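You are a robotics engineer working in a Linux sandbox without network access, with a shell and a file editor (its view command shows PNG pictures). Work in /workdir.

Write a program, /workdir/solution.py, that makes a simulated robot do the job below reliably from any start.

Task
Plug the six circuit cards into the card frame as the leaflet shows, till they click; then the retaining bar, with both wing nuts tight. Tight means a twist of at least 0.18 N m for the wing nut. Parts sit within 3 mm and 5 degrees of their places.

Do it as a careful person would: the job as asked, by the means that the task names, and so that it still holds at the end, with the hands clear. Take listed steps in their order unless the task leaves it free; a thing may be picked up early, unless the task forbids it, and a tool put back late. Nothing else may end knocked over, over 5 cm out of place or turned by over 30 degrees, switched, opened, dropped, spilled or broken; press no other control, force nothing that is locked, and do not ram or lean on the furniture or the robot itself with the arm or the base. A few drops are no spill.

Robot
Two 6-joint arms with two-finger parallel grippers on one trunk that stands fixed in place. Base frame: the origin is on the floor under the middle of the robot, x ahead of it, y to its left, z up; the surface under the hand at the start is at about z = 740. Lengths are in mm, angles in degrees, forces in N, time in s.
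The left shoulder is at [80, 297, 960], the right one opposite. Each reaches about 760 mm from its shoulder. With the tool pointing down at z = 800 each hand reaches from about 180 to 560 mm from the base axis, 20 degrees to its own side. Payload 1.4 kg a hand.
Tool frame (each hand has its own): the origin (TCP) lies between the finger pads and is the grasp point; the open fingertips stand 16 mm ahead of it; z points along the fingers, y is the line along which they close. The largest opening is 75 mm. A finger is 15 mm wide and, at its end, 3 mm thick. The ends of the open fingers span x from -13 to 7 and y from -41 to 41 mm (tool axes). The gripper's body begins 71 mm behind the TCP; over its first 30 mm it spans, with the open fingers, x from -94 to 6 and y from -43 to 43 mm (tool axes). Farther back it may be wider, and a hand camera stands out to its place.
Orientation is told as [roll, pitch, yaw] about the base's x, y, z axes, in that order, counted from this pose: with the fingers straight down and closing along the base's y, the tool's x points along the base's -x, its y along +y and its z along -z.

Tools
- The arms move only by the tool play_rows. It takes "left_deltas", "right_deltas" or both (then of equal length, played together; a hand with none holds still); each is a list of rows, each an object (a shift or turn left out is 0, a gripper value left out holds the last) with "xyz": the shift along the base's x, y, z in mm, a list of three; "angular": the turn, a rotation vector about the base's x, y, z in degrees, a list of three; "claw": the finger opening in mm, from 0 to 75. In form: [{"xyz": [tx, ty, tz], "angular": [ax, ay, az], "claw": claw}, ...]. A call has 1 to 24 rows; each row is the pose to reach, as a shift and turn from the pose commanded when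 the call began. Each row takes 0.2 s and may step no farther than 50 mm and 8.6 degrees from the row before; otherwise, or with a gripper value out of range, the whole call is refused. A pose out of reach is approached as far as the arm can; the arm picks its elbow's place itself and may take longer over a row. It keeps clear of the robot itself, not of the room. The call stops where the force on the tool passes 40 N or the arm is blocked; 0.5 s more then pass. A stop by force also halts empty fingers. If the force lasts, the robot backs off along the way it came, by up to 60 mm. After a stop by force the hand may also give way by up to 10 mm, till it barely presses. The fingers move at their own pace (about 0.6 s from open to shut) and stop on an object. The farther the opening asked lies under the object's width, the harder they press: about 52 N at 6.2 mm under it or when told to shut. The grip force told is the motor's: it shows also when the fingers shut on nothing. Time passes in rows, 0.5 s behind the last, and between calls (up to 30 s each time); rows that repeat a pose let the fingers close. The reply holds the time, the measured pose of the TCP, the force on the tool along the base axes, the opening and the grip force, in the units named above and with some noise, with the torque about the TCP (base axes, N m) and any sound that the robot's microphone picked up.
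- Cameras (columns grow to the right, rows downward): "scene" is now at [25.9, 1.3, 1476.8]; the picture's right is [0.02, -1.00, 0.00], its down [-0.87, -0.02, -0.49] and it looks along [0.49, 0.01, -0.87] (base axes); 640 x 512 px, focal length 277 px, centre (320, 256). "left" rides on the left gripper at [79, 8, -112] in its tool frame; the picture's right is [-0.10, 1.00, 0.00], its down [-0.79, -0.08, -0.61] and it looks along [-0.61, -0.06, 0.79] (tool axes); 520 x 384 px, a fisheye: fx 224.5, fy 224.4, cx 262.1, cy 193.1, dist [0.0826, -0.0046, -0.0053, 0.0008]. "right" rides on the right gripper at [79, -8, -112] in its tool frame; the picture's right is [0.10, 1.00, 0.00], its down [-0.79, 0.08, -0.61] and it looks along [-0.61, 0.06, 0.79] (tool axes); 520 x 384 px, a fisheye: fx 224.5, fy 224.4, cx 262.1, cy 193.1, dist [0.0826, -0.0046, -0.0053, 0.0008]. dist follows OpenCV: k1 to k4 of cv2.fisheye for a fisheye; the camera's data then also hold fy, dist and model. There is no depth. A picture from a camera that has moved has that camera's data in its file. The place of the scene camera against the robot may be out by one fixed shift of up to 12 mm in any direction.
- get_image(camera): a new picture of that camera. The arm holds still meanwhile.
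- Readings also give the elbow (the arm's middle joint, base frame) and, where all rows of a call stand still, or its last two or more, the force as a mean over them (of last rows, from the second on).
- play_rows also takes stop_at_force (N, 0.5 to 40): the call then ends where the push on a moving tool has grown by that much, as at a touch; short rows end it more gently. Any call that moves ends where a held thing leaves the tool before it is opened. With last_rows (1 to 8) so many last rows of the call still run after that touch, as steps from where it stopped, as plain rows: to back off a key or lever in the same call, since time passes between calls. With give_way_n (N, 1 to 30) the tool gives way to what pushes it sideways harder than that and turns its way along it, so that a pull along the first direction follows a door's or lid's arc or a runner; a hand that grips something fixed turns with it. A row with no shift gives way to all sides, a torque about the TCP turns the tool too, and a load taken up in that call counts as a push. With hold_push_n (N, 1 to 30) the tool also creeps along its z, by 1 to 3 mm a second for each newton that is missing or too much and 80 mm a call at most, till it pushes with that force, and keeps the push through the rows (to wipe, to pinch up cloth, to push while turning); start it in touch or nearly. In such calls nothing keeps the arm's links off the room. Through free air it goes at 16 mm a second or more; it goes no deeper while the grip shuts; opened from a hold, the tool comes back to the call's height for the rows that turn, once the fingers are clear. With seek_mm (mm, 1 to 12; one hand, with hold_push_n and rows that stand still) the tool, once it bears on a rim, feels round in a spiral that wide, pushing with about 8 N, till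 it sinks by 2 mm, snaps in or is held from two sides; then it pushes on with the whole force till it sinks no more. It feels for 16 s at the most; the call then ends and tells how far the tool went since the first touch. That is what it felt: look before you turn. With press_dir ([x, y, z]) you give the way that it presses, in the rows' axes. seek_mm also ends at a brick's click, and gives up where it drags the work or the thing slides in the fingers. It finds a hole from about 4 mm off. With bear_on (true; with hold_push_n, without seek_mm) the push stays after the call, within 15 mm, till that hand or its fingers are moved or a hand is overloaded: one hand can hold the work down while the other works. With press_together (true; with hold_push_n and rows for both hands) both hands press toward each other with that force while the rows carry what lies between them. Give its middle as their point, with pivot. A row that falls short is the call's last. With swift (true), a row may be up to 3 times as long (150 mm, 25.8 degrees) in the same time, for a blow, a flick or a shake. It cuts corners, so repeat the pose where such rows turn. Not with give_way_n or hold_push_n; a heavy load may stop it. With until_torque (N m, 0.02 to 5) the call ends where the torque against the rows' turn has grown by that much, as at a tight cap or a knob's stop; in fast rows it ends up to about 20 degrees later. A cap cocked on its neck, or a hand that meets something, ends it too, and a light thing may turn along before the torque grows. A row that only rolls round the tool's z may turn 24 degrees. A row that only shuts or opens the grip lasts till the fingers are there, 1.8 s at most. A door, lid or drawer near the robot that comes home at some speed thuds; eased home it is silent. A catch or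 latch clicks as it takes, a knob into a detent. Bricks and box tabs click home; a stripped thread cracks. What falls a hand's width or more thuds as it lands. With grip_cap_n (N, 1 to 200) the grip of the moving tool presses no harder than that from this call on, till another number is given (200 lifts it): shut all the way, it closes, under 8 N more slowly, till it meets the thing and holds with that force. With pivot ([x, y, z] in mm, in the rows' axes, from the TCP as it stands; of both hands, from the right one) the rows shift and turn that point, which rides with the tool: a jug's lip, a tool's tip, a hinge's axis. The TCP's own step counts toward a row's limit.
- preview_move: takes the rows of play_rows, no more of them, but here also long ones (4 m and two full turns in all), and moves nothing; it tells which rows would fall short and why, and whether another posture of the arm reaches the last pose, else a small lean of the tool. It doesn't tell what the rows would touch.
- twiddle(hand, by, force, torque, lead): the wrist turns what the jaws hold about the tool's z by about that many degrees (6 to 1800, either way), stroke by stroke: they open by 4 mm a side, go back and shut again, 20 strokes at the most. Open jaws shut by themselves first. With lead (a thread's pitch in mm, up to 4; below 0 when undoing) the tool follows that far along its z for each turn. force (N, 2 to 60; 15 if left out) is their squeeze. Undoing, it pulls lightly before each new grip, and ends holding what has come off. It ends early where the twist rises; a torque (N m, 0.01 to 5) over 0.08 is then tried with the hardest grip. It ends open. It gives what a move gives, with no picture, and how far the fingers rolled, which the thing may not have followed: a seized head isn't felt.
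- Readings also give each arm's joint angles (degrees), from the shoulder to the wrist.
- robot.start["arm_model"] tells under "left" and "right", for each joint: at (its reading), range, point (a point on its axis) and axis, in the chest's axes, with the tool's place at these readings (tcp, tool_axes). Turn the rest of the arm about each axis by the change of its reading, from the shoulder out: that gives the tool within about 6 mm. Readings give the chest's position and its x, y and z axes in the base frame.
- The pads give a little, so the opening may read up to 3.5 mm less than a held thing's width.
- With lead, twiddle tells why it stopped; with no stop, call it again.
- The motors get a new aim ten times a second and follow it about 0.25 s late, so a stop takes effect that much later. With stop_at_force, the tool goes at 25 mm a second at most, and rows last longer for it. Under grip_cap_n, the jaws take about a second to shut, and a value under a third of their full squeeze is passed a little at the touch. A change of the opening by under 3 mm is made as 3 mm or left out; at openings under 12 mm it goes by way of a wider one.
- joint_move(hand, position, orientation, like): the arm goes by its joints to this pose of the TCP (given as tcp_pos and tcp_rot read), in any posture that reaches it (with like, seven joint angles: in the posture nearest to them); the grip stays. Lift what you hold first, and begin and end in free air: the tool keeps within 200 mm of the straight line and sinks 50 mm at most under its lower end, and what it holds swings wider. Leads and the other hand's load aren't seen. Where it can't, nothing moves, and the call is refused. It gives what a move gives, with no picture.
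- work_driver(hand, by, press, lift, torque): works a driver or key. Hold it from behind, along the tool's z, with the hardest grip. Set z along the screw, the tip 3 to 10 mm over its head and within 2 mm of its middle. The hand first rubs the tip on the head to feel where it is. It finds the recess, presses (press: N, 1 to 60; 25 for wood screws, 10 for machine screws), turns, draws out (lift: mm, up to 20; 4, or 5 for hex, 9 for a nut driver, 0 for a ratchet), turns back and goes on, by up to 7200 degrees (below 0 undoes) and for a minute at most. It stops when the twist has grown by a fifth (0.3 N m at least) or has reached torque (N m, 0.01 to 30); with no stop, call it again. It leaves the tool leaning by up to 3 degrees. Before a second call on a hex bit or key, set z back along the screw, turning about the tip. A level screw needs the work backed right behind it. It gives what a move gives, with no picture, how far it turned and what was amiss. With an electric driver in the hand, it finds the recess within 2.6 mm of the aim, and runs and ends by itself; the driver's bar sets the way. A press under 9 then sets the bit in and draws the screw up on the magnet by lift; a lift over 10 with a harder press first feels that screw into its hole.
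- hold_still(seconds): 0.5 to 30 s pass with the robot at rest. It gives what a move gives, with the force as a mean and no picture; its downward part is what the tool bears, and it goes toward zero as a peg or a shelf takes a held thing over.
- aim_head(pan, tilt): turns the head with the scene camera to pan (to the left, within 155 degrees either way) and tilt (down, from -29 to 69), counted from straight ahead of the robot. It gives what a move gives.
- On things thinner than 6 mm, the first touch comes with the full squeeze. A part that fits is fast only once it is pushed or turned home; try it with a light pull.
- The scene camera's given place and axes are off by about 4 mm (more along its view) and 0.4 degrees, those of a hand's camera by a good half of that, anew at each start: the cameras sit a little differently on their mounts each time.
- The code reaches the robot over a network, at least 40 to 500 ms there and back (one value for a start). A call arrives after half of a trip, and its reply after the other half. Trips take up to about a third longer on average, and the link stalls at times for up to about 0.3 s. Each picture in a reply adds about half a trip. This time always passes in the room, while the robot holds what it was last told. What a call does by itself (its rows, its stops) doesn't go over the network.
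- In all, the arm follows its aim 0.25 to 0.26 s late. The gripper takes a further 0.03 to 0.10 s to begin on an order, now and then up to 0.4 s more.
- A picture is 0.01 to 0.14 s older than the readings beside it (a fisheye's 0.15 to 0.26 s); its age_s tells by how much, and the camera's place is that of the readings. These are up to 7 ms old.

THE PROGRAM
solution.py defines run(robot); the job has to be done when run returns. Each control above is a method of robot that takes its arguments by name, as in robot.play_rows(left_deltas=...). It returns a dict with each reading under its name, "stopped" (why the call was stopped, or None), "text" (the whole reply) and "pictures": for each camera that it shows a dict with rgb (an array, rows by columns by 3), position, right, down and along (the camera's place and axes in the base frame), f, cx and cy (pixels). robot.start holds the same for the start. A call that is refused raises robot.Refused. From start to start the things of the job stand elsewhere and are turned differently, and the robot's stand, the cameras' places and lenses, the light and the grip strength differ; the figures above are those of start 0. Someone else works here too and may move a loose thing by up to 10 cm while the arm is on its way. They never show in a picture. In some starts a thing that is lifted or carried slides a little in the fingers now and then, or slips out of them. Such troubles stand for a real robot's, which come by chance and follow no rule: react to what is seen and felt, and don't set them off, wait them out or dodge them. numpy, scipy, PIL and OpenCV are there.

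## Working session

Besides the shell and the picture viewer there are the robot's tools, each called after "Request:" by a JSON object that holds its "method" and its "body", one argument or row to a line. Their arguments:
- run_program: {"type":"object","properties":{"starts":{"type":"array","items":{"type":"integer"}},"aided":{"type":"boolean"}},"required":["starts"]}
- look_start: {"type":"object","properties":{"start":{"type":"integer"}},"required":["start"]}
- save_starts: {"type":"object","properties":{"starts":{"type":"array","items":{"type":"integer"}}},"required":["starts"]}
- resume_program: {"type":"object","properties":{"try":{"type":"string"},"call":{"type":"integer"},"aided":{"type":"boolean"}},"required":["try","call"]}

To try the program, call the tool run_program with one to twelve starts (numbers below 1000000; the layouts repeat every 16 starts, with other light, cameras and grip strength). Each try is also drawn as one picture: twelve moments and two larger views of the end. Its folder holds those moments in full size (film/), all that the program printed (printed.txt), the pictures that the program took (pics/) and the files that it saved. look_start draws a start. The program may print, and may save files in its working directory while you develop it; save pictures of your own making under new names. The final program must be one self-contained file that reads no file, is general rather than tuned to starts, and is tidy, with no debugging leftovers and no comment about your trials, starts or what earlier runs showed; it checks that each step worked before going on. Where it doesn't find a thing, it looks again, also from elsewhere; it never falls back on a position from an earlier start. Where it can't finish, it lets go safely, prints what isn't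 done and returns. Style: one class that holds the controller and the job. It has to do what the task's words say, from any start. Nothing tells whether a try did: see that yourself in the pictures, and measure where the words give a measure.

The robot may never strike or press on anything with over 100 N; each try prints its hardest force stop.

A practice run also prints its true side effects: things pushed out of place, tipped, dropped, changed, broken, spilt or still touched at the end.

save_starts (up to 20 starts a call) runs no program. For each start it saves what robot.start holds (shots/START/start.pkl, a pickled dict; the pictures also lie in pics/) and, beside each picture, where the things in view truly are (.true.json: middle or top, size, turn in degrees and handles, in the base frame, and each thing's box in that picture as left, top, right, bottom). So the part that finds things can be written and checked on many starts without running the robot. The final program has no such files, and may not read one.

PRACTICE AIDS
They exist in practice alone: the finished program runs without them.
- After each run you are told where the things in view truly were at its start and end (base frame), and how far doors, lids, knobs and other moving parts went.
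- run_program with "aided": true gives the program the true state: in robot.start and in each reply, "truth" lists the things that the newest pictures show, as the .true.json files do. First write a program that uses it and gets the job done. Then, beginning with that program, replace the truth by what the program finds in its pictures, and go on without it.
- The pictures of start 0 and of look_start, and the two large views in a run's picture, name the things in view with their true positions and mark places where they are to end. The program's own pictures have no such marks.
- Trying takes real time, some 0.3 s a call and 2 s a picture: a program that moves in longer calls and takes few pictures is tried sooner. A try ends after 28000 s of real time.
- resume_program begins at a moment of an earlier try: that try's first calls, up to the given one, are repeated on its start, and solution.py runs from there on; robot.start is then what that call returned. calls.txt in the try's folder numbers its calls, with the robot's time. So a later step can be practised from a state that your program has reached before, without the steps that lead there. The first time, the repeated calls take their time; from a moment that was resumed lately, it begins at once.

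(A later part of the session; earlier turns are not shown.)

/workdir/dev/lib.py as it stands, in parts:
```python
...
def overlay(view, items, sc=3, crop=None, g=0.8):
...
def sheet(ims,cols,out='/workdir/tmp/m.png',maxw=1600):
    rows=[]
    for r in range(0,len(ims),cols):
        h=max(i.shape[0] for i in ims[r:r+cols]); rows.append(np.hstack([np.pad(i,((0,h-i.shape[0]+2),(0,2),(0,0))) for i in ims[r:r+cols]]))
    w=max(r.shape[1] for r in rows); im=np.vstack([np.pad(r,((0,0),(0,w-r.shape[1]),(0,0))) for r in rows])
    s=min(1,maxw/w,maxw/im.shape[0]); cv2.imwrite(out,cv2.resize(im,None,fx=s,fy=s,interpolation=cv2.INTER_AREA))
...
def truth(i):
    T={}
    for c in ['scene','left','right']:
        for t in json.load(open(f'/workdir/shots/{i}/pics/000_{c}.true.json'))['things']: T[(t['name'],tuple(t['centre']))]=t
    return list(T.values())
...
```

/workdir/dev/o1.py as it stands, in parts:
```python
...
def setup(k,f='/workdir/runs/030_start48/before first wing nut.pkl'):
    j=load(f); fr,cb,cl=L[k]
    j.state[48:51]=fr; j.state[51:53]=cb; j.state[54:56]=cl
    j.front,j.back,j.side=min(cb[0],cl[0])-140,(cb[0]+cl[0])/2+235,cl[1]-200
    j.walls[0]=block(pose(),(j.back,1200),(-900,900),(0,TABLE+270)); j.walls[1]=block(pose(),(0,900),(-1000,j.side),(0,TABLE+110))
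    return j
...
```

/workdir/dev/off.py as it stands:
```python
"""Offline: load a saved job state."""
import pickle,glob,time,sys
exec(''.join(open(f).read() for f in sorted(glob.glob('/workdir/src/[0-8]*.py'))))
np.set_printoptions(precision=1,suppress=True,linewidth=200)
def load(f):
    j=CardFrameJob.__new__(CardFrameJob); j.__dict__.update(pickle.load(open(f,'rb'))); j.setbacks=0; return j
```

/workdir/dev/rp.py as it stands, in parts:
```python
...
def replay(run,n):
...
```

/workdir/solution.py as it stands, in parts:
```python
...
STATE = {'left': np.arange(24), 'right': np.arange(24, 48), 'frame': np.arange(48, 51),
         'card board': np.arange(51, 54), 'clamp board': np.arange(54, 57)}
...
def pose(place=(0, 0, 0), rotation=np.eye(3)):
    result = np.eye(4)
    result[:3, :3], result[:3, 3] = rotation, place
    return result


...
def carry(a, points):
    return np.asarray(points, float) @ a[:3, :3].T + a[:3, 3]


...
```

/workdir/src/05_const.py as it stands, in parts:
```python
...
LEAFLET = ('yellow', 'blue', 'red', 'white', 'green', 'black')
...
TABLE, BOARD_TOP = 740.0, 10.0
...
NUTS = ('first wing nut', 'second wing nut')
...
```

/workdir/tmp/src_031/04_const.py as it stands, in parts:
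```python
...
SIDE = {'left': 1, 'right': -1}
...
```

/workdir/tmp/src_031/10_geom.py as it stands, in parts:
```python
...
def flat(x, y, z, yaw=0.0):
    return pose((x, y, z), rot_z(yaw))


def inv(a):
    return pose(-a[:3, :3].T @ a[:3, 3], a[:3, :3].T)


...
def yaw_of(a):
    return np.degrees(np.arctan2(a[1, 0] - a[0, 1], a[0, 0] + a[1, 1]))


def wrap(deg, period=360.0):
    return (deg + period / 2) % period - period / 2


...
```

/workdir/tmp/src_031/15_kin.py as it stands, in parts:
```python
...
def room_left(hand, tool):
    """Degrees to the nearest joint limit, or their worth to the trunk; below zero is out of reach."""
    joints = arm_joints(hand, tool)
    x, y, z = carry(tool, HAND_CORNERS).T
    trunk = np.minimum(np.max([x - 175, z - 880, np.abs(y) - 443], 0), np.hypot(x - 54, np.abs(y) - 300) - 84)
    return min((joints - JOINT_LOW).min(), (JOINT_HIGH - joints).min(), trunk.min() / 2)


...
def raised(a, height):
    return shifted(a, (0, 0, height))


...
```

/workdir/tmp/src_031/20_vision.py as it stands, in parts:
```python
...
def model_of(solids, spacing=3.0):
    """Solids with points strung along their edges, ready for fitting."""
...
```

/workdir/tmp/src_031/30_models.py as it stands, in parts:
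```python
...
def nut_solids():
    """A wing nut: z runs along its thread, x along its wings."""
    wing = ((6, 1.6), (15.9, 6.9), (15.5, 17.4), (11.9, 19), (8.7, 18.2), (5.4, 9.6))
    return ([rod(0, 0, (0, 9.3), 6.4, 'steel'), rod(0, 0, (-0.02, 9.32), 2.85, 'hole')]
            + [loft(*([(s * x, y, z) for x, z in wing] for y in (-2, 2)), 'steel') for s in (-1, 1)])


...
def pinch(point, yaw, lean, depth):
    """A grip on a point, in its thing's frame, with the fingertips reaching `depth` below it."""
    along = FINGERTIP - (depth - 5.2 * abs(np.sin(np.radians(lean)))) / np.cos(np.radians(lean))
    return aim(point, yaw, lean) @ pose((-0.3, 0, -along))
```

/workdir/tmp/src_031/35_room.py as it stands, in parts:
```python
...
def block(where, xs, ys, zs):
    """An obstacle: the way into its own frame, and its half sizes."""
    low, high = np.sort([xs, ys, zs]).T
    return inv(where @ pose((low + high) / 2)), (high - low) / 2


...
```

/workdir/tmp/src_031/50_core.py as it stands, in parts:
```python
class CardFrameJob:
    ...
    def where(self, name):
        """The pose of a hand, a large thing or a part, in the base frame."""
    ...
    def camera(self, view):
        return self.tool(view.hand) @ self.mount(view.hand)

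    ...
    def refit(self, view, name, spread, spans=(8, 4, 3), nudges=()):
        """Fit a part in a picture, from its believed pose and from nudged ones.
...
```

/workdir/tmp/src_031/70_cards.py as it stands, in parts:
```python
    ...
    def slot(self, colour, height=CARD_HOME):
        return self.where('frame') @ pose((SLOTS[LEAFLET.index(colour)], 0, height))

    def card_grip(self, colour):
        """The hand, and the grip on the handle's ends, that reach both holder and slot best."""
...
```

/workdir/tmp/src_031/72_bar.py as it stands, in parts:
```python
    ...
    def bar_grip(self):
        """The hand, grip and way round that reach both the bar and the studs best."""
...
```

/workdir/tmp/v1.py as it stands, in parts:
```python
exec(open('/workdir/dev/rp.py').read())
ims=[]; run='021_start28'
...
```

```bash
cd /workdir && cat dev/rp.py dev/lib.py | head -80; grep -n "^284 \|^356 " runs/032_start48/trace.txt | cut -c1-200; ls runs/032_start48/pics | head -5; ls runs/032_start48/pics | wc -l; du -sh runs
```

```text
"""Replay helper: rebuild job state and view for each look of a run."""
exec(open('/workdir/dev/lib.py').read())
import os, copy
_src=''.join(open(f).read() for f in sorted(glob.glob('/workdir/src/[5-8]*.py')))
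exec(_src)
def pics_of(run):
    d=glob.glob(f'/workdir/runs/{run}*')[0]
    ns=[int(l.split()[0]) for l in open(d+'/trace.txt') if ' PIC ' in l]
    fs=[f for f in sorted(glob.glob(d+'/pics/*.png')) if not os.path.basename(f).startswith('000')]
    return d,dict(zip(ns,fs[-len(ns):]))
def picture(f):
    j=json.load(open(f[:-4]+'.json')); j['rgb']=cv2.imread(f)[...,::-1]; return j
def replay(run,n):
    d,P=pics_of(run)
    s=[s for s in pickle.load(open(d+'/snaps.pkl','rb')) if s['n']==n][-1]
    j=CardFrameJob.__new__(CardFrameJob); j.random=np.random.default_rng(0)
    j.state,j.doubt,j.walls=s['state'],s['doubt'],s['walls']; j.arms={h:Bag(**a) for h,a in s['arms'].items()}
    j.bodies={'frame':frame_solids(),'card board':card_board_solids(),'clamp board':clamp_board_solids()}
    j.parts={k:Bag(**p,solids=bar_solids() if k=='bar' else nut_solids() if 'nut' in k else card_solids(k if p['plain'] else 'unknown')) for k,p in s['parts'].items()}
    v=view_of(picture(P[n])); v.hand=h=s['hand']; v.sighted=set()
    j.screen(v)
    return j,v
def zoom(v,crop,sc,g=0.8):
    im=(255*(np.clip(v.raw,0,255)/255.)**g).astype(np.uint8)[...,::-1]
    im=cv2.resize(im[crop[1]:crop[3],crop[0]:crop[2]],None,fx=sc,fy=sc,interpolation=cv2.INTER_CUBIC)
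    return im[::-1,::-1].copy()
import numpy as np, cv2, pickle, glob, json, time, sys
from types import SimpleNamespace as Bag
from numpy.linalg import norm
from scipy.spatial.transform import Rotation
np.set_printoptions(precision=2, suppress=True, linewidth=200)
for _f in sorted(glob.glob('/workdir/src/[0-4]*.py')): exec(open(_f).read())
def overlay(view, items, sc=3, crop=None, g=0.8):
    im=(255*(np.clip(view.raw,0,255)/255.)**g).astype(np.uint8)[...,::-1].copy()
    im[view.free<0.5]//=2
    H,W=im.shape[:2]
    im=cv2.resize(im,None,fx=sc,fy=sc,interpolation=cv2.INTER_CUBIC); allp=[]
    for k,(model,seen) in enumerate(items):
        idx,px,n=visible_edges(view,model,seen); allp.append(px)
        for p in (px+0.5)*sc-0.5:
            cv2.circle(im,tuple(np.round(p*8).astype(int)),6,[(255,255,0),(255,0,255),(0,255,255)][k%3],-1,cv2.LINE_AA,3)
    if crop is None:
        a=np.vstack(allp); lo=np.maximum(a.min(0)-8,0).astype(int); hi=np.minimum(a.max(0)+8,[W,H]).astype(int); crop=(*lo,*hi)
    im=im[int(crop[1]*sc):int(crop[3]*sc),int(crop[0]*sc):int(crop[2]*sc)]
    return im[::-1,::-1].copy() if view.dist is not None else im
def sheet(ims,cols,out='/workdir/tmp/m.png',maxw=1600):
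    rows=[]
    for r in range(0,len(ims),cols):
        h=max(i.shape[0] for i in ims[r:r+cols]); rows.append(np.hstack([np.pad(i,((0,h-i.shape[0]+2),(0,2),(0,0))) for i in ims[r:r+cols]]))
    w=max(r.shape[1] for r in rows); im=np.vstack([np.pad(r,((0,0),(0,w-r.shape[1]),(0,0))) for r in rows])
    s=min(1,maxw/w,maxw/im.shape[0]); cv2.imwrite(out,cv2.resize(im,None,fx=s,fy=s,interpolation=cv2.INTER_AREA))
def load(run):
    out=[]
    for tag,cam,r in pickle.load(open(glob.glob(f'/workdir/runs/{run}*/log.pkl')[0],'rb')):
        v=view_of(r['pictures'][cam]); v.tag=tag; v.hand=cam; v.r=r
        if cam!='scene' and cam+'_tcp_pos' in r:
            v.tool=pose(r[cam+'_tcp_pos'],Rotation.from_euler('xyz',r[cam+'_tcp_rot'],degrees=True).as_matrix()@np.diag([-1.,1,-1])); v.opening=r[cam+'_gripper_width']
        out.append(v)
    return out
def bundle(build, P, free, shots, spans=(5,3,3,2,2), spacing=2.0, spread=(15,15,15,4,4,4), verbose=True):
    """shots: Bag(views=[(view,to_cam)], pose, arg). Schur-eliminated shape fit."""
    P=dict(P)
    for span in spans:
        cache={}
        def mods(arg):
            if arg not in cache:
                M=model_of(build(P,*arg),spacing); D=[]
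                for k in free:
                    for eps in (1e-3,-1e-3,1e-5):
                        M2=model_of(build({**P,k:P[k]+eps},*arg),spacing)
                        if M2.points.shape==M.points.shape: break
                    D.append((M2.points-M.points)/eps if M2.points.shape==M.points.shape else 0*M.points)
                cache[arg]=(M,np.stack(D,-1))
            return cache[arg]
        H=np.eye(len(free))*0.3; g=np.zeros(len(free)); qs=[]; rs=[]
        for s in shots:
            args=getattr(s,'args',None) or [getattr(s,'arg',())]*len(s.views)
            sp=np.array(getattr(s,'spread',spread),float)
            for it in range(3):
                Js=[];Ks=[];ms=[];ws=[];tw=0
210:284 622s PIC left
211:284 622s sight frame q0.65 n1872 [-0.64 0. -0.25 -0.05 0.2 0.01] 0.72
212:284 622s sight card board q0.76 n951 [ 0.06 -0.16 0.32 0.09 0.2 -0.15] 1.23
213:284 622s sight clamp board q0.78 n150 [-0.38 0.73 -0.06 0.04 -0.06 -0.1 ] 0.55
214:284 622s TRUTH wing nut (344.0, 129.0, 870.0, 95.0, 0)
215:284 622s refit first wing nut q0.78 n8 [ 0.78 -0.88 0.63 0. -0.01 -91.81]
216:284 622s nut q0.78 n8 [-117.71 -1.14 121.28] 120.65 -174.33
217:284 622s plan namespace(cost=np.float64(2.304943512316542), hand='left', lean=0, first=np.float64(5.6714955821403805), sweep=60)
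307:356 789s PIC left
308:356 789s sight frame q0.67 n1717 [-0.66 0.26 0.36 0.06 0.04 -0.02] 0.82
309:356 789s sight card board q0.76 n1192 [ 0.18 0.29 0.07 0.1 -0.08 0. ] 0.60
310:356 789s sight clamp board q0.77 n541 [ 0.7 0.52 -0.69 0.16 -0.01 0.11] 0.42
311:356 789s TRUTH wing nut (344.0, 129.0, 870.0, -132.0, 0)
312:356 789s refit first wing nut q0.73 n35 [ 0.05 -0.19 1.23 -0.03 0.06 -78.25]
313:356 789s nut q0.73 n35 [-117.85 0.13 121.66] 120.43 -15.23
314:356 789s plan namespace(cost=np.float64(1.2844667583353218), hand='left', lean=0, first=np.float64(74.76873492267529), sweep=60)
1004_left.json
1004_left.png
1008_left.json
1008_left.png
1010_left.json
418
724M	runs
```

```bash
cd /workdir && sed -i "s|fs=\[f for f in sorted(glob.glob(d+'/pics/\*.png')) if not|fs=[f for f in sorted(glob.glob(d+'/pics/*.png'),key=lambda f:int(os.path.basename(f).split('_')[0])) if not|" dev/rp.py && cat > tmp/a.py <<'E'
exec(open('/workdir/dev/rp.py').read())
ims=[]
for n in (259,284,356,381):
    j,v=replay('032',n); name=NUTS[0]; nut=j.parts[name]
    res=[]
    for turn in range(0,180,15):
        nut.pose=flat(-118,0,120.8,turn)
        f=j.refit(v,name,[0.5,0.5,2,0.5,0.5,10],(4,3)); res.append('%d:%.2f/%d'%(wrap(yaw_of(j.where('frame')@f.pose),180),f.quality,f.count))
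    print(n,*res)
    ims.append(overlay(v,[(model_of(nut_solids(),1.3),inv(j.camera(v))@j.where(name))],4,(200,110,330,230)))
sheet(ims,2)
E
python3 tmp/a.py
```

```text
259 -58:0.53/164 -40:0.60/156 -22:0.70/176 -22:0.69/176 7:0.52/176 16:0.48/160 34:0.49/176 52:0.50/177 56:0.47/174 78:0.44/163 -83:0.50/160 -73:0.53/164
284 -62:0.50/160 -43:0.43/176 -28:0.44/177 -8:0.41/164 7:0.46/152 25:0.46/164 41:0.47/164 52:0.54/158 66:0.52/163 78:0.54/174 -84:0.70/177 -84:0.67/177
356 -52:0.50/174 -31:0.45/163 -26:0.48/154 -12:0.55/163 -4:0.50/136 23:0.56/152 41:0.61/164 47:0.68/174 48:0.64/177 77:0.46/171 -83:0.42/171 -72:0.50/176
381 -55:0.49/160 -39:0.48/176 -14:0.67/175 -14:0.70/174 0:0.56/164 10:0.55/153 31:0.50/164 52:0.51/161 66:0.51/153 76:0.50/164 -86:0.49/174 -68:0.48/176
```

View /workdir/tmp/m.png

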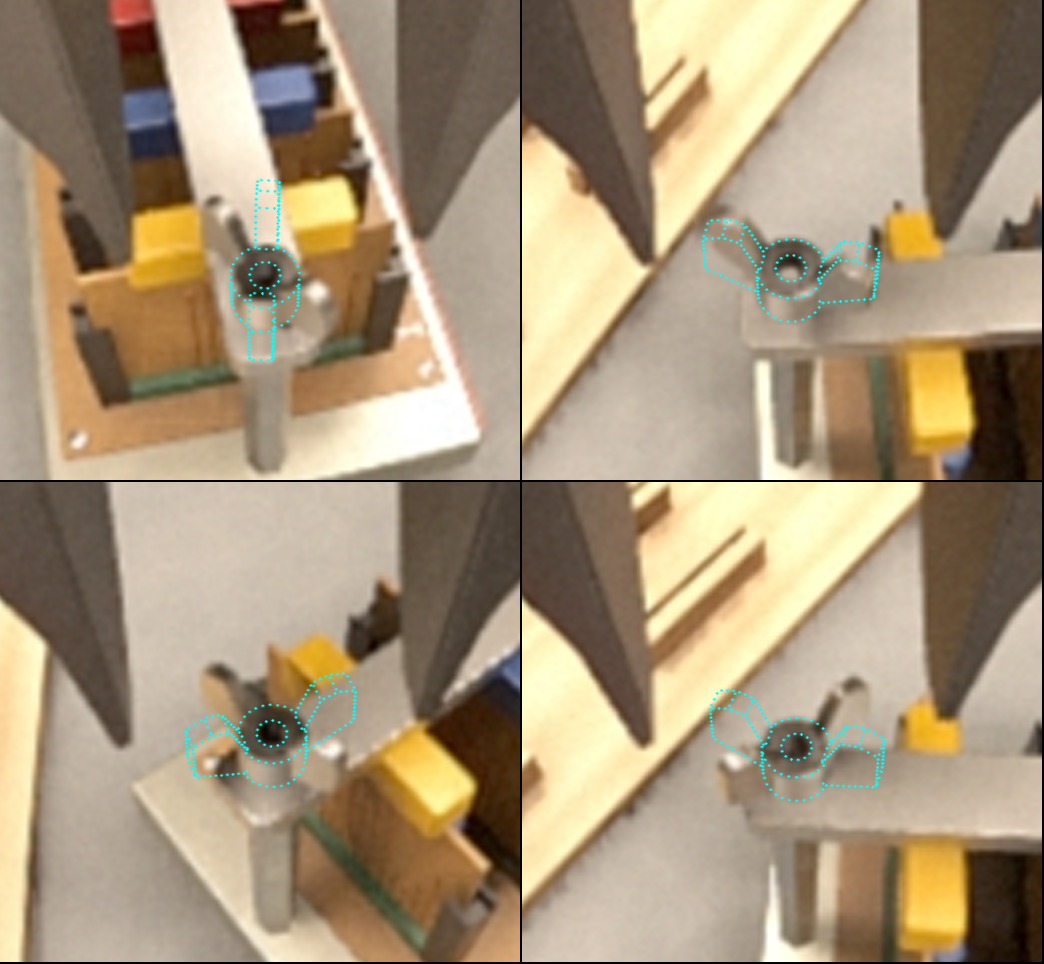

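```bash
cd /workdir && cat dev/x6.py | head -70; cat > tmp/a.py <<'E'
__name__='x'
exec(open('/workdir/dev/o1.py').read())
for k in L:
    j=setup(k,'/workdir/runs/030_start48/before yellow.pkl'); out=[]
    j.trace=lambda *a: out.append(a)
    for c in LEAFLET: j.card_grip(c)
    j.bar_grip()
    print(k,' | '.join('%s %d r%.0f'%(o[3][0],o[5],o[6]) for o in out[:6]),'|| bar %s %d r%.0f'%(out[6][2][0],out[6][4],out[6][5]))
E
python3 tmp/a.py
```

```text
def main(j):
    j.survey()
    nuts={}
    def see():
        for t in j.reply.get('truth',[]):
            if 'nut' in t['name']: nuts[tuple(t['centre'])]=t
    j.grip('right',44)
    for y in (-70,90): j.inspect('right','clamp board',0,900,(0,y,0)); see()
    pickle.dump(list(nuts.values()),open('nuts.pkl','wb'))
    for c in list(nuts):
        c=np.array(c)
        for turn in (-45,45):
            b=bearing_of('right',c)
            try: j.travel('right',j.vantage('right',c,b+turn,805))
            except RuntimeError as e: print(e); continue
            j.look('right')
0 l 0 r18 | l 0 r13 | l 5 r15 | l 10 r16 | l 15 r18 | l 25 r22 || bar r 0 r5
1 l 20 r23 | l 15 r15 | l 10 r19 | l 5 r17 | l 0 r15 | l 0 r19 || bar l 30 r22
2 l 30 r8 | l 0 r6 | l 0 r7 | l 0 r7 | l 0 r7 | l 0 r7 || bar r 10 r17
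3 l 15 r18 | l 20 r25 | l 0 r-9 | l 35 r28 | l 40 r19 | l 0 r-8 || bar r 15 r3
4 l 25 r0 | l 20 r-0 | l 20 r19 | l 15 r17 | l 10 r13 | l 5 r14 || bar r 0 r15
5 l 0 r12 | l 0 r2 | l 0 r22 | l 0 r2 | l 0 r14 | l 5 r2 || bar r 0 r14
6 l 20 r10 | r 20 r18 | l 10 r16 | l 5 r15 | l 0 r13 | l 0 r18 || bar r 5 r15
7 l 0 r-8 | r 20 r0 | l 35 r27 | l 25 r5 | l 20 r8 | l 15 r3 || bar r 5 r13
8 l 25 r20 | l 15 r14 | l 10 r18 | l 5 r16 | l 0 r14 | l 0 r19 || bar l 30 r12
9 l 20 r15 | l 10 r13 | l 5 r12 | l 5 r18 | l 0 r14 | l 0 r20 || bar l 35 r24
10 l 0 r12 | l 15 r13 | l 15 r9 | l 20 r14 | l 20 r12 | l 25 r15 || bar r 0 r16
11 l 30 r11 | l 25 r29 | l 0 r-9 | l 40 r29 | l 40 r6 | l 0 r-8 || bar r 20 r20
12 l 5 r17 | l 10 r18 | r 25 r21 | l 20 r23 | l 25 r21 | l 35 r30 || bar r 0 r23
13 l 0 r16 | l 5 r18 | l 10 r15 | l 15 r18 | l 20 r11 | l 30 r18 || bar l 40 r19
14 l 25 r22 | l 30 r22 | r 40 r22 | l 40 r8 | l 0 r-8 | l 0 r-8 || bar r 0 r13
15 l 0 r16 | l 5 r17 | l 5 r12 | l 10 r13 | l 20 r19 | l 25 r23 || bar r 20 r13
```

```bash
cd /workdir && ls shots shots/3 shots/3/pics; python3 -c "
import json,glob
f=glob.glob('/workdir/shots/3/pics/*scene*.true.json')[0]; d=json.load(open(f)); print(type(d)); print(json.dumps(d)[:1500])"; grep -l "post" dev/x*.py; cat dev/x5.py | head -60
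```

```text
shots:
0
1
10
11
12
13
14
15
2
3
4
5
6
7
8
9

shots/3:
pics
start.pkl

shots/3/pics:
000_left.json
000_left.png
000_left.true.json
000_right.json
000_right.png
000_right.true.json
000_scene.json
000_scene.png
000_scene.true.json
<class 'dict'>
{"time_s": 0.0, "things": [{"name": "card frame", "centre": [495.0, -63.0, 804.0], "size": [256.0, 125.0, 127.0], "yaw": -50.0, "tilt": 0, "foot_top_z": [740.0, 867.0], "box": [269, 204, 356, 294]}, {"name": "retaining bar", "centre": [496.0, -290.0, 765.0], "size": [256.0, 18.0, 7.0], "yaw": -6.0, "tilt": 0, "foot_top_z": [762.0, 769.0], "box": [377, 208, 397, 278]}, {"name": "yellow circuit card", "centre": [519.0, 184.0, 789.0], "size": [15.0, 76.0, 78.0], "yaw": -87.0, "tilt": 2, "foot_top_z": [750.0, 828.0], "box": [223, 234, 232, 266]}, {"name": "blue circuit card", "centre": [401.0, 128.0, 789.0], "size": [15.0, 76.0, 78.0], "yaw": -87.0, "tilt": 2, "foot_top_z": [750.0, 828.0], "box": [243, 267, 252, 300]}, {"name": "red circuit card", "centre": [521.0, 139.0, 789.0], "size": [15.0, 76.0, 78.0], "yaw": 93.0, "tilt": 2, "foot_top_z": [750.0, 828.0], "box": [239, 232, 249, 263]}, {"name": "white circuit card", "centre": [396.0, 228.0, 789.0], "size": [15.0, 76.0, 78.0], "yaw": -87.0, "tilt": 2, "foot_top_z": [750.0, 828.0], "box": [204, 272, 215, 306]}, {"name": "green circuit card", "centre": [516.0, 234.0, 789.0], "size": [15.0, 76.0, 78.0], "yaw": -87.0, "tilt": 2, "foot_top_z": [750.0, 828.0], "box": [205, 237, 215, 268]}, {"name": "black circuit card", "centre": [399.0, 178.0, 789.0], "size": [15.0, 76.0, 78.0], "yaw": -87.0, "tilt": 2, "foot_top_z": [750.0, 828.0], "box": [224, 269, 234, 303]}, {"name": "wing nut", "centre": [490.0, -209.0, 746.0], "size": [32.0, 
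def main(j):
    j.survey()
    j.face_frame('left')
    j.park('left')
    j.lay_bar()
    j.inspect('right','frame',0,950)
    for y in (-90,80): j.inspect('right','clamp board',0,900,(0,y,0))
```

```bash
cd /workdir && grep -l -i "pull\|drag" dev/*.py runs/*/solution.py | head; cat > dev/truth.py <<'E'
"""Offline job set up from the saved truth of a layout."""
exec(open('/workdir/dev/off.py').read())
import json
def things(k):
    out={}
    for f in glob.glob(f'/workdir/shots/{k}/pics/*.true.json'):
        for t in json.load(open(f))['things']: out[(t['name'],tuple(t['centre']))]=t
    return list(out.values())
def setup(k):
    j=load('/workdir/runs/030_start48/before yellow.pkl'); T=things(k); by={t['name']:t for t in T}
    for name,key,off in (('frame','card frame',0),('card board','slotted board',90),('clamp board','clamp board',90)):
        t=by[key]; j.state[STATE[name]]=(*t['centre'][:2],t['yaw']+off)
    return j,T,by
if __name__=='__main__':
    j=load('/workdir/runs/030_start48/before yellow.pkl'); print(j.state[48:])
    for c in list(LEAFLET)+['bar']: print(c,j.where(c)[:3,3],yaw_of(j.where(c)),j.parts[c].pose[:3,3])
    for k in range(16):
        j,T,by=setup(k)
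        print(k,j.state[48:].round(),[(n[:3],*carry(inv(j.where('card board')),by[n+' circuit card']['centre'])[:2].round().astype(int).tolist(),int(by[n+' circuit card']['yaw'])) for n in LEAFLET if n+' circuit card' in by],[(*map(int,t['centre']),t['tilt']) for t in T if 'nut' in t['name']])
E
python3 dev/truth.py
```

```text
dev/e3.py
dev/x8.py
runs/005_start0/solution.py
runs/006_start0/solution.py
runs/009_start0/solution.py
runs/009_start6/solution.py
runs/010_start1/solution.py
runs/010_start2/solution.py
runs/011_start0/solution.py
runs/011_start5/solution.py
[ 414.3   24.9  -55.9  397.5  284.9  -89.2  394.1 -255.3  -94.7]
yellow [427.5 285.6 750. ] -89.17245305662145 [-0.2 30.  10. ]
blue [308.3 233.8 750. ] -89.17245305662145 [ 49.8 -90.   10. ]
red [428.2 235.2 750. ] 90.82754694337855 [50.2 30.  10. ]
white [306.8 333.8 750. ] -89.17245305662145 [-50.2 -90.   10. ]
green [426.8 335.5 750. ] -89.17245305662145 [-50.2  30.   10. ]
black [307.5 283.8 750. ] -89.17245305662145 [ -0.2 -90.   10. ]
bar [ 396.9 -220.4  762. ] -4.663608934572783 [-35.   0.  22.]
0 [ 412.   32.  -55.  391.  292.    2.  395. -247.   -4.] [('yel', 30, -3, -88), ('blu', -90, -52, -88), ('red', 30, -47, 92), ('whi', -89, 48, -88), ('gre', 31, 47, -88), ('bla', -90, -2, -88)] [(309, -161, 756, 90), (502, -302, 756, 90)]
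1 [ 443.  101.  168.  437.  314.   -1.  415. -202.    0.] [('yel', 30, -2, -91), ('blu', -89, -54, -91), ('red', 31, -47, 89), ('whi', -90, 46, -91), ('gre', 30, 48, -91), ('bla', -90, -4, -91)] [(534, -208, 756, 90), (464, -244, 756, 90)]
2 [ 442.   33. -131.  491.  278.   -1.  476. -236.   -5.] [('yel', 30, -3, -91), ('blu', -90, -52, -91), ('red', 30, -47, 89), ('whi', -90, 48, -91), ('gre', 30, 47, -91), ('bla', -90, -2, -91)] [(517, -160, 756, 90), (334, -309, 756, 90)]
3 [ 495.  -63.  -50.  489.  185.    3.  493. -324.   -6.] [('yel', 30, -3, -87), ('blu', -91, -52, -87), ('red', 30, -48, 93), ('whi', -91, 48, -87), ('gre', 30, 48, -87), ('bla', -90, -2, -87)] [(490, -209, 746, 115), (522, -401, 756, 90)]
4 [ 402.  -33.   83.  501.  224.   -1.  477. -276.    3.] [('yel', 30, -2, -91), ('blu', -90, -53, -91), ('red', 30, -47, 89), ('whi', -90, 47, -91), ('gre', 30, 48, -91), ('bla', -90, -3, -91)] [(366, -297, 756, 90), (457, -317, 756, 90)]
5 [ 304.   74.  -33.  316.  318.    1.  348. -161.   -4.] [('yel', 30, -3, -89), ('blu', -90, -53, -89), ('red', 30, -48, 91), ('whi', -90, 47, -89), ('gre', 30, 47, -89), ('bla', -90, -3, -89)] [(187, -162, 749, 75), (269, -230, 756, 90)]
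6 [ 395.   10.  162.  386.  239.   -2.  370. -316.    6.] [('yel', 30, -2, -92), ('blu', -90, -52, -92), ('red', 30, -47, 88), ('whi', -90, 48, -92), ('gre', 30, 48, -92), ('bla', -90, -2, -92)] [(475, -330, 756, 90), (303, -244, 756, 90)]
7 [ 462.  -70.   97.  493.  181.   -5.  491. -321.   -1.] [('yel', 30, -2, -95), ('blu', -90, -53, -95), ('red', 30, -47, 85), ('whi', -90, 47, -95), ('gre', 30, 48, -95), ('bla', -90, -3, -95)] [(519, -326, 756, 90), (344, -352, 756, 90)]
8 [ 426.   61.  148.  443.  308.   -6.  425. -208.  -10.] [('yel', 30, -3, -96), ('blu', -90, -53, -96), ('red', 30, -47, 84), ('whi', -89, 47, -96), ('gre', 30, 47, -96), ('bla', -89, -3, -96)] [(480, -243, 756, 90), (305, -244, 756, 90)]
9 [ 452.  140. -175.  497.  323.   -2.  490. -170.    0.] [('yel', 30, -3, -92), ('blu', -90, -53, -92), ('red', 30, -47, 88), ('whi', -91, 47, -92), ('gre', 29, 47, -92), ('bla', -90, -3, -92)] [(329, -181, 749, 75), (432, -79, 749, 76)]
10 [ 392.  -31. -115.  423.  236.   -4.  424. -284.    1.] [('yel', 29, -3, -94), ('blu', -91, -52, -94), ('red', 29, -47, 86), ('whi', -90, 47, -94), ('gre', 30, 47, -94), ('bla', -90, -3, -94)] [(312, -296, 756, 90), (383, -298, 756, 90)]Traceback (most recent call last):
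  File "/workdir/dev/truth.py", line 18, in <module>
    j,T,by=setup(k)
           ~~~~~^^^
  File "/workdir/dev/truth.py", line 12, in setup
    t=by[key]; j.state[STATE[name]]=(*t['centre'][:2],t['yaw']+off)
      ~~^^^^^
KeyError: 'slotted board'
```

```bash
cd /workdir && cat > dev/truth.py <<'E'
"""Offline job set up from the saved truth of a layout."""
exec(open('/workdir/dev/off.py').read())
import json
L={0:((412,32,-55),(391,292),(395,-247)),1:((443,101,168),(437,314),(415,-202)),2:((442,33,-131),(491,278),(476,-236)),3:((495,-63,-50),(489,185),(493,-324)),4:((402,-33,83),(501,224),(477,-276)),5:((304,74,-33),(316,318),(348,-161)),6:((395,10,162),(386,239),(370,-316)),7:((462,-70,97),(493,181),(491,-321)),8:((426,61,148),(443,308),(425,-208)),9:((452,140,-175),(497,323),(490,-170)),10:((392,-31,-115),(423,236),(424,-284)),11:((527,-30,-9),(532,170),(521,-316)),12:((365,-87,-23),(382,156),(394,-337)),13:((469,80,-27),(497,307),(471,-207)),14:((469,-125,-9),(476,101),(479,-345)),15:((427,31,-70),(434,292),(448,-249))}
def things(k):
    out={}
    for f in glob.glob(f'/workdir/shots/{k}/pics/*.true.json'):
        for t in json.load(open(f))['things']: out[(t['name'],tuple(t['centre']))]=t
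    return list(out.values())
def setup(k,f='/workdir/runs/030_start48/before yellow.pkl'):
    j=load(f); T=things(k); by={t['name']:t for t in T}; fr,cb,cl=L[k]
    j.state[48:51]=fr; j.state[51:53]=cb; j.state[54:56]=cl; j.state[53]=j.state[56]=-90
    for name,key in (('card board','slotted board'),('clamp board','clamp board')):
        if key in by: j.state[STATE[name][2]]=by[key]['yaw']
    j.front,j.back,j.side=min(cb[0],cl[0])-140,(cb[0]+cl[0])/2+235,cl[1]-200
    j.walls[0]=block(pose(),(j.back,1200),(-900,900),(0,TABLE+270)); j.walls[1]=block(pose(),(0,900),(-1000,j.side),(0,TABLE+110))
    j.T=T
    return j
E
cat > tmp/a.py <<'E'
exec(open('/workdir/dev/truth.py').read())
def grips(yaws,leans): return [(h,y,l,pinch((0,0,71.5),y,l,5.5)) for h in SIDE for y in yaws for l in leans]
def rooms(G,where,rise): return np.array([min(room_left(h,where@g),room_left(h,raised(where,rise)@g)) for h,y,l,g in G])
for k in L:
    j=setup(k); print(k,L[k][0],j.state[53])
    for c in LEAFLET:
        row=[]
        for yaws,leans in (((0,180),range(0,46,5)),((0,180),range(-20,46,5)),((0,90,180,270),range(-20,46,5))):
            G=grips(yaws,leans); a=rooms(G,j.where(c),30); b=rooms(G,j.slot(c),62)
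            d=np.minimum(a,b); i=d.argmax(); s='%s %3d %3d r%3.0f'%(G[i][0][0],*G[i][1:3],d[i])
            free=[j.parts[o].pose[:3,3] for o in LEAFLET[:LEAFLET.index(c)+1]]
            best=-99
            for p in free:
                for flip in (0,180):
                    m=rooms(G,j.where('card board')@flat(*p,flip),30)
                    best=max(best,min(np.minimum(a,m).max(),np.minimum(m,b).max()))
            row.append(s+' via %3.0f slot %3.0f'%(best,b.max()))
        if float(row[0].split('r')[-1].split()[0])<12: print('   %-7s'%c,' | '.join(row))
E
python3 tmp/a.py
```

```text
0 (412, 32, -55) -88.0
1 (443, 101, 168) -91.0
2 (442, 33, -131) -91.0
   yellow  l 180  25 r 11 via  13 slot  48 | l   0 -20 r 13 via  14 slot  48 | l  90  35 r 57 via  57 slot  64
   red     l 180  30 r  9 via  19 slot  68 | l   0 -20 r 10 via  21 slot  68 | l   0 -20 r 10 via  21 slot  68
   white   l   0   0 r  7 via  24 slot  64 | l   0 -10 r  8 via  24 slot  64 | l  90  25 r 41 via  46 slot  64
   green   l 180   0 r  7 via  19 slot  60 | l 180   0 r  7 via  19 slot  60 | l  90  35 r 58 via  58 slot  60
   black   l 180   0 r  7 via  24 slot  56 | l 180 -15 r  8 via  24 slot  56 | l  90  25 r 41 via  46 slot  56
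3 (495, -63, -50) -87.0
   red     l   0   5 r -8 via  12 slot  65 | l   0   5 r -8 via  14 slot  65 | l   0   5 r -8 via  14 slot  65
   black   l   0  45 r  4 via  18 slot  18 | l   0  45 r  4 via  18 slot  18 | r  90  45 r 31 via  36 slot  62
4 (402, -33, 83) -91.0
   yellow  l 180  25 r  3 via  14 slot  45 | l 180  25 r  3 via  14 slot  45 | l 180  25 r  3 via  14 slot  45
   blue    l 180  20 r  2 via  16 slot  46 | l 180  20 r  2 via  20 slot  46 | l 180  20 r  2 via  20 slot  46
5 (304, 74, -33) -89.0
   blue    l   0   5 r  2 via   2 slot  25 | l   0   5 r  2 via   2 slot  25 | l  90 -20 r 24 via  24 slot  25
   white   l   0   5 r  2 via   2 slot  35 | l   0   5 r  2 via   2 slot  35 | l  90 -15 r 25 via  25 slot  36
   black   l   0   5 r  2 via   2 slot  44 | l   0   5 r  2 via   2 slot  44 | l  90 -20 r 18 via  18 slot  60
6 (395, 10, 162) -92.0
7 (462, -70, 97) -95.0
   yellow  l 180   0 r -8 via  13 slot  18 | l 180   0 r -8 via  13 slot  19 | l 180   0 r -8 via  13 slot  56
   blue    r 180  20 r  0 via  16 slot  35 | r 180  20 r  0 via  19 slot  35 | r 180  20 r  0 via  19 slot  59
   green   l 180  20 r 11 via  16 slot  47 | l 180  20 r 11 via  17 slot  47 | l 180  20 r 11 via  17 slot  59
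   black   l 180  15 r 11 via  25 slot  47 | l 180  15 r 11 via  25 slot  47 | l 180  15 r 11 via  29 slot  57
8 (426, 61, 148) -96.0
9 (452, 140, -175) -92.0
10 (392, -31, -115) -94.0
11 (527, -30, -9) -90.0
   red     l   0   5 r -8 via  24 slot  57 | l   0   5 r -8 via  24 slot  57 | l 270  45 r 12 via  47 slot  57
   green   l   0  45 r  9 via  10 slot  40 | l   0  45 r  9 via  11 slot  40 | l   0  45 r  9 via  27 slot  40
   black   l   0   0 r -8 via  13 slot  24 | l   0   0 r -8 via  18 slot  24 | l   0   0 r -8 via  18 slot  24
12 (365, -87, -23) -92.0
13 (469, 80, -27) -90.0
14 (469, -125, -9) -94.0
   green   l   0   0 r -8 via  16 slot  59 | l   0   0 r -8 via  21 slot  59 | l   0   0 r -8 via  36 slot  59
   black   l   0   0 r -8 via  14 slot  58 | l   0   0 r -8 via  18 slot  58 | r  90  45 r 26 via  27 slot  58
15 (427, 31, -70) -91.0
```

```bash
cd /workdir && grep -n -i "pull\|drag" dev/*.py | head; ls dev; grep -l "post" dev/*.py tmp/*.py runs/*/solution.py 2>/dev/null | head; sed -n '/^def main/,$p' runs/022*/solution.py | head -60
```

```text
dev/e3.py:19:        b.move(h, *loaded(h,p+d*25*i,Rz(8*i)@R,d*3+[0,0,12]), step=6,astep=2, hold=3); show('drag'); b.snap(h); print([t for t in b.truth if 'frame' in t['name']])
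dev/x8.py:21:    j.glide(hand,tool(STUD_TOP+5,-90),2); rep('pull')
dev/x8.py:23:    j.save('pulled')
base.py
body.py
body2.py
body3.py
body4.py
body5.py
c1.py
c2.py
c3.py
dbg.py
e1.py
e2.py
e3.py
e4.py
e5.py
ed.py
f1.py
f2.py
f3.py
g0.py
g1.py
k1.py
kin.py
kin0.py
lay.py
lib.py
mk.sh
mont.py
nutdata.py
o1.py
o2.py
off.py
rp.py
s1.py
t.sh
truth.py
w1.py
x1.py
x10.py
x11.py
x2.py
x3.py
x4.py
x5.py
x6.py
x7.py
x8.py
x9.py
xall.py
xnuts.py
runs/029_start48/solution.py
runs/029_start50/solution.py
runs/030_start48/solution.py
runs/030_start50/solution.py
runs/031_start48/solution.py
runs/032_start48/solution.py
def main(j):
    name='nut 1'; hand='right'; arm=j.arms[hand]
    x=min(STUDS,key=lambda x: range_of(hand,carry(j.where('frame'),(x,0,0))))
    def stud(h): return carry(j.where('frame'),(x,0,h))
    def tool(h,turn):
        return aim(stud(h+12),bearing_of(hand,stud(0))+turn)@pose((-0.7,0,7-FINGERTIP))
    def rep(tag): j.trace(tag,step_of(inv(arm.goal)@j.tool(hand)),arm.target-arm.joints,j.reply.get('right_contact_force'),j.reply.get('right_torque'),arm.opening)
    h=STUD_TOP-6.5
    j.glide(hand,tool(h,-90),3)
    for k in range(9):
        j.grip(hand,NUT_OPENING)
        j.follow(hand,[arm_joints(hand,tool(h,t)) for t in np.linspace(-90,90,25)[1:]]); rep('back')
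        j.grip(hand,0); rep('shut')
        j.follow(hand,[arm_joints(hand,tool(h,t)) for t in np.linspace(90,-90,25)[1:]],until_torque=0.2); rep('turned')
        j.look(hand); h-=0.4
        if arm.adrift: break
    j.save('tight')
```

```bash
cd /workdir && cat dev/e3.py; cat dev/e4.py | head -40; for r in runs/00[5-9]* runs/01[01]*; do if grep -q "drag\|pull" $r/printed.txt; then echo $r; grep -E "drag|pull" $r/printed.txt | head -12 | cut -c1-220; fi; done 2>/dev/null | head -60
```

```text
def run(robot):
    b = Base(robot)
    f = b.thing('frame')[0]; c = np.array(f['centre']); F = Rz(f['yaw'])
    b.jmove('right', [280,-400,980], tool(0))
    def at(x,y,z): q = c+F@[x,y,0]; q[2]=z; return q
    Y=f['yaw']; h='left'
    def show(tag):
        b.show(h,tag); q=ik(h,*b.pose(h)); qc=ik(h,*b.cmd[h])
        tau=jac(h,q).T@np.r_[b.last[h+'_contact_force'],b.last[h+'_torque']]
        print('    dq',qc-q,'tau',tau,'kp',-tau/np.radians(qc-q))
    b.jmove(h, at(-116,0,930), tool(Y), claw=40, hold=2)
    b.move(h, at(-116,0,820), step=15, hold=2); show('')
    b.move(h, at(-116,0,820), claw=0, hold=5); show('grip')
    p,R=b.pose(h)
    for fz in (5,10,14,18):
        b.move(h, *loaded(h,p,R,[0,0,fz]), step=8, astep=2, hold=3); show('lift'); b.snap(h); print([t for t in b.truth if 'frame' in t['name']])
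    d=np.array([-0.8,-0.6,0])
    for i in range(1,6):
        b.move(h, *loaded(h,p+d*25*i,Rz(8*i)@R,d*3+[0,0,12]), step=6,astep=2, hold=3); show('drag'); b.snap(h); print([t for t in b.truth if 'frame' in t['name']])
    p,R=b.pose(h)
    b.move(h, p,R, step=6, astep=2, hold=2); show('down')
    b.move(h, p, claw=50, hold=5); show('open')
    b.move(h, p+[0,0,120], step=15, hold=2); show('up'); b.snap(h)
    b.save()
def run(robot):
    b = Base(robot)
    b.jmove('right', [280,-400,980], tool(0))
    def go(h, p, yaw, tilt, tag, **k):
        if b.jmove(h, p, tool(yaw,tilt), hold=3, **k):
            b.show(h, tag); b.snap(h, tag)
    h='left'
    c=np.array(b.thing('blue')[0]['centre']); Y=b.thing('blue')[0]['yaw']+90
    def at(x,y,z): q=c+Rz(Y)@[x,y,0]; q[2]=z; return q
    go(h, at(60,50,900), Y, 0, 'cards')
    go(h, at(60,50,880), Y-45, 10, 'cards')
    go(h, at(60,40,880), Y+45, 10, 'cards')
    go(h, at(0,10,870), Y+90, 30, 'cards')
    go(h, at(0,100,870), Y-90, 30, 'cards')
    go(h, at(0,-2,900), Y, 0, 'over', claw=30)
    b.move(h, at(0,-2,826), step=12, hold=2); b.show(h); b.snap(h,'at')
    b.move(h, at(0,-2,826), claw=0, hold=5); b.show(h,'grip'); b.snap(h,'grip')
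    b.move(h, at(0,-2,900), step=12, hold=2); b.show(h); b.snap(h,'held')
    go(h, [280,110,960], -30, 0, 'held')
    go(h, [400,0,970], -30, 10, 'held')
    go(h, [330,0,950], -90, 0, 'held')
    # other hand looks at the card
    go('right', [330,-110,960], 90, 45, 'card')
    go('right', [350,-90,980], 80, 50, 'card')
    go(h, [330,0,950], 0, 0, 'held')
    b.snap('right','card')
    go('right', [330,-70,940], 90, 60, 'card')
    go(h, [330,20,950], -160, 0, 'held')
    b.snap('right','card')
    go('right', [300,-300,960], 0, 0, 'away')
    h='right'
    for w in (60,45,30,15,0,75):
        go(h, [430,-262,830], 0, 0, f'finger {w}', claw=w)
    n=np.array(b.thing('nut')[1]['centre'])
    for yaw,tilt,d in ((0,35,60),(60,35,60),(-60,35,60),(100,25,60),(-100,25,60),(0,10,20),(0,45,90)):
        go(h, n+Rz(yaw)@[d,0,0]+[0,0,55 if tilt<40 else 75], yaw, tilt, 'nut')
    go(h, [400,-212,830], 0, 0, 'bar')
    go(h, [400,-212,830], 80, 20, 'bar')
    go(h, [330,-190,830], 60, 35, 'bar')
    go(h, [330,-230,830], -80, 35, 'bar')
runs/005_start0
drag t 12.4 p [347.6 127.2 840. ] err [11.97 -5.15  5.  ] [-0.86 -2.43  0.13] F [5.0, -1.5, 4.3] T [0.1, 0.27, 0.04] w 11.2 51.8
drag t 13.9 p [346.1 128.1 839.8] err [20.3  -9.57  4.8 ] [-2.   -3.95 -0.23] F [6.1, -1.0, 3.5] T [-0.17, 0.54, -0.06] w 11.4 52.6
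drag t 15.6 p [345.5 128.3 839.6] err [ 29.53 -14.69   4.6 ] [-3.51 -5.82 -0.65] F [8.6, -1.7, 2.0] T [-0.3, 0.69, -0.11] w 11.4 51.8
drag t 17.2 p [344.4 128.5 839.6] err [ 38.26 -19.82   4.6 ] [-4.85 -7.58 -0.64] F [7.6, -2.2, 0.7] T [-0.34, 0.64, -0.02] w 11.4 52.1
drag t 18.9 p [342.8 128.3 840. ] err [ 46.49 -25.34   5.  ] [-6.26 -9.25 -0.72] F [9.8, -2.6, 1.1] T [-0.33, 0.62, -0.07] w 11.4 51.9
drag t 20.5 p [341.  127.9 840.6] err [ 54.52 -31.06   5.6 ] [ -7.43 -10.74  -0.89] F [11.0, -2.6, -0.1] T [-0.25, 0.58, -0.07] w 11.4 52.4
drag t 22.2 p [328.1 127.6 838.7] err [ 51.46 -36.69   3.7 ] [-8.91 -9.93  0.64] F [10.8, -3.6, -2.3] T [-0.43, 0.49, 0.06] w 11.4 51.5
drag t 23.8 p [320.3 128.7 838.7] err [ 53.49 -40.91   3.7 ] [ -9.97 -10.52   0.46] F [10.0, -3.6, -3.7] T [-0.57, 0.39, 0.08] w 11.4 52.1
runs/006_start0
drag t 20.0 p [329.9 113.2 827.1] err [  9.64   8.18 -19.05] [ 2.28 -1.09 -0.32] F [4.7, 0.2, -9.8] T [0.15, 0.07, 0.0] w 11.2 52.0
drag t 22.2 p [311.4  97.3 827.2] err [ 12.09   8.42 -18.76] [ 2.57 -1.68  0.01] F [4.3, -0.4, -11.0] T [0.1, -0.27, -0.03] w 11.2 51.9
drag t 24.5 p [294.1  81.4 827.2] err [ 15.46   8.95 -18.82] [ 2.82 -2.74 -0.03] F [5.0, -0.4, -10.3] T [0.22, 0.01, 0.01] w 11.2 52.4
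drag t 26.8 p [278.4  64.4 827.3] err [ 20.18   8.7  -19.02] [ 2.95 -3.95  0.36] F [6.3, -0.7, -10.0] T [0.25, -0.04, 0.11] w 10.9 51.9
drag t 29.1 p [266.   49.4 827.6] err [ 27.97  10.76 -19.3 ] [ 3.3 -5.7  0.9] F [6.3, 0.0, -10.4] T [0.34, 0.05, 0.07] w 10.9 52.4
```

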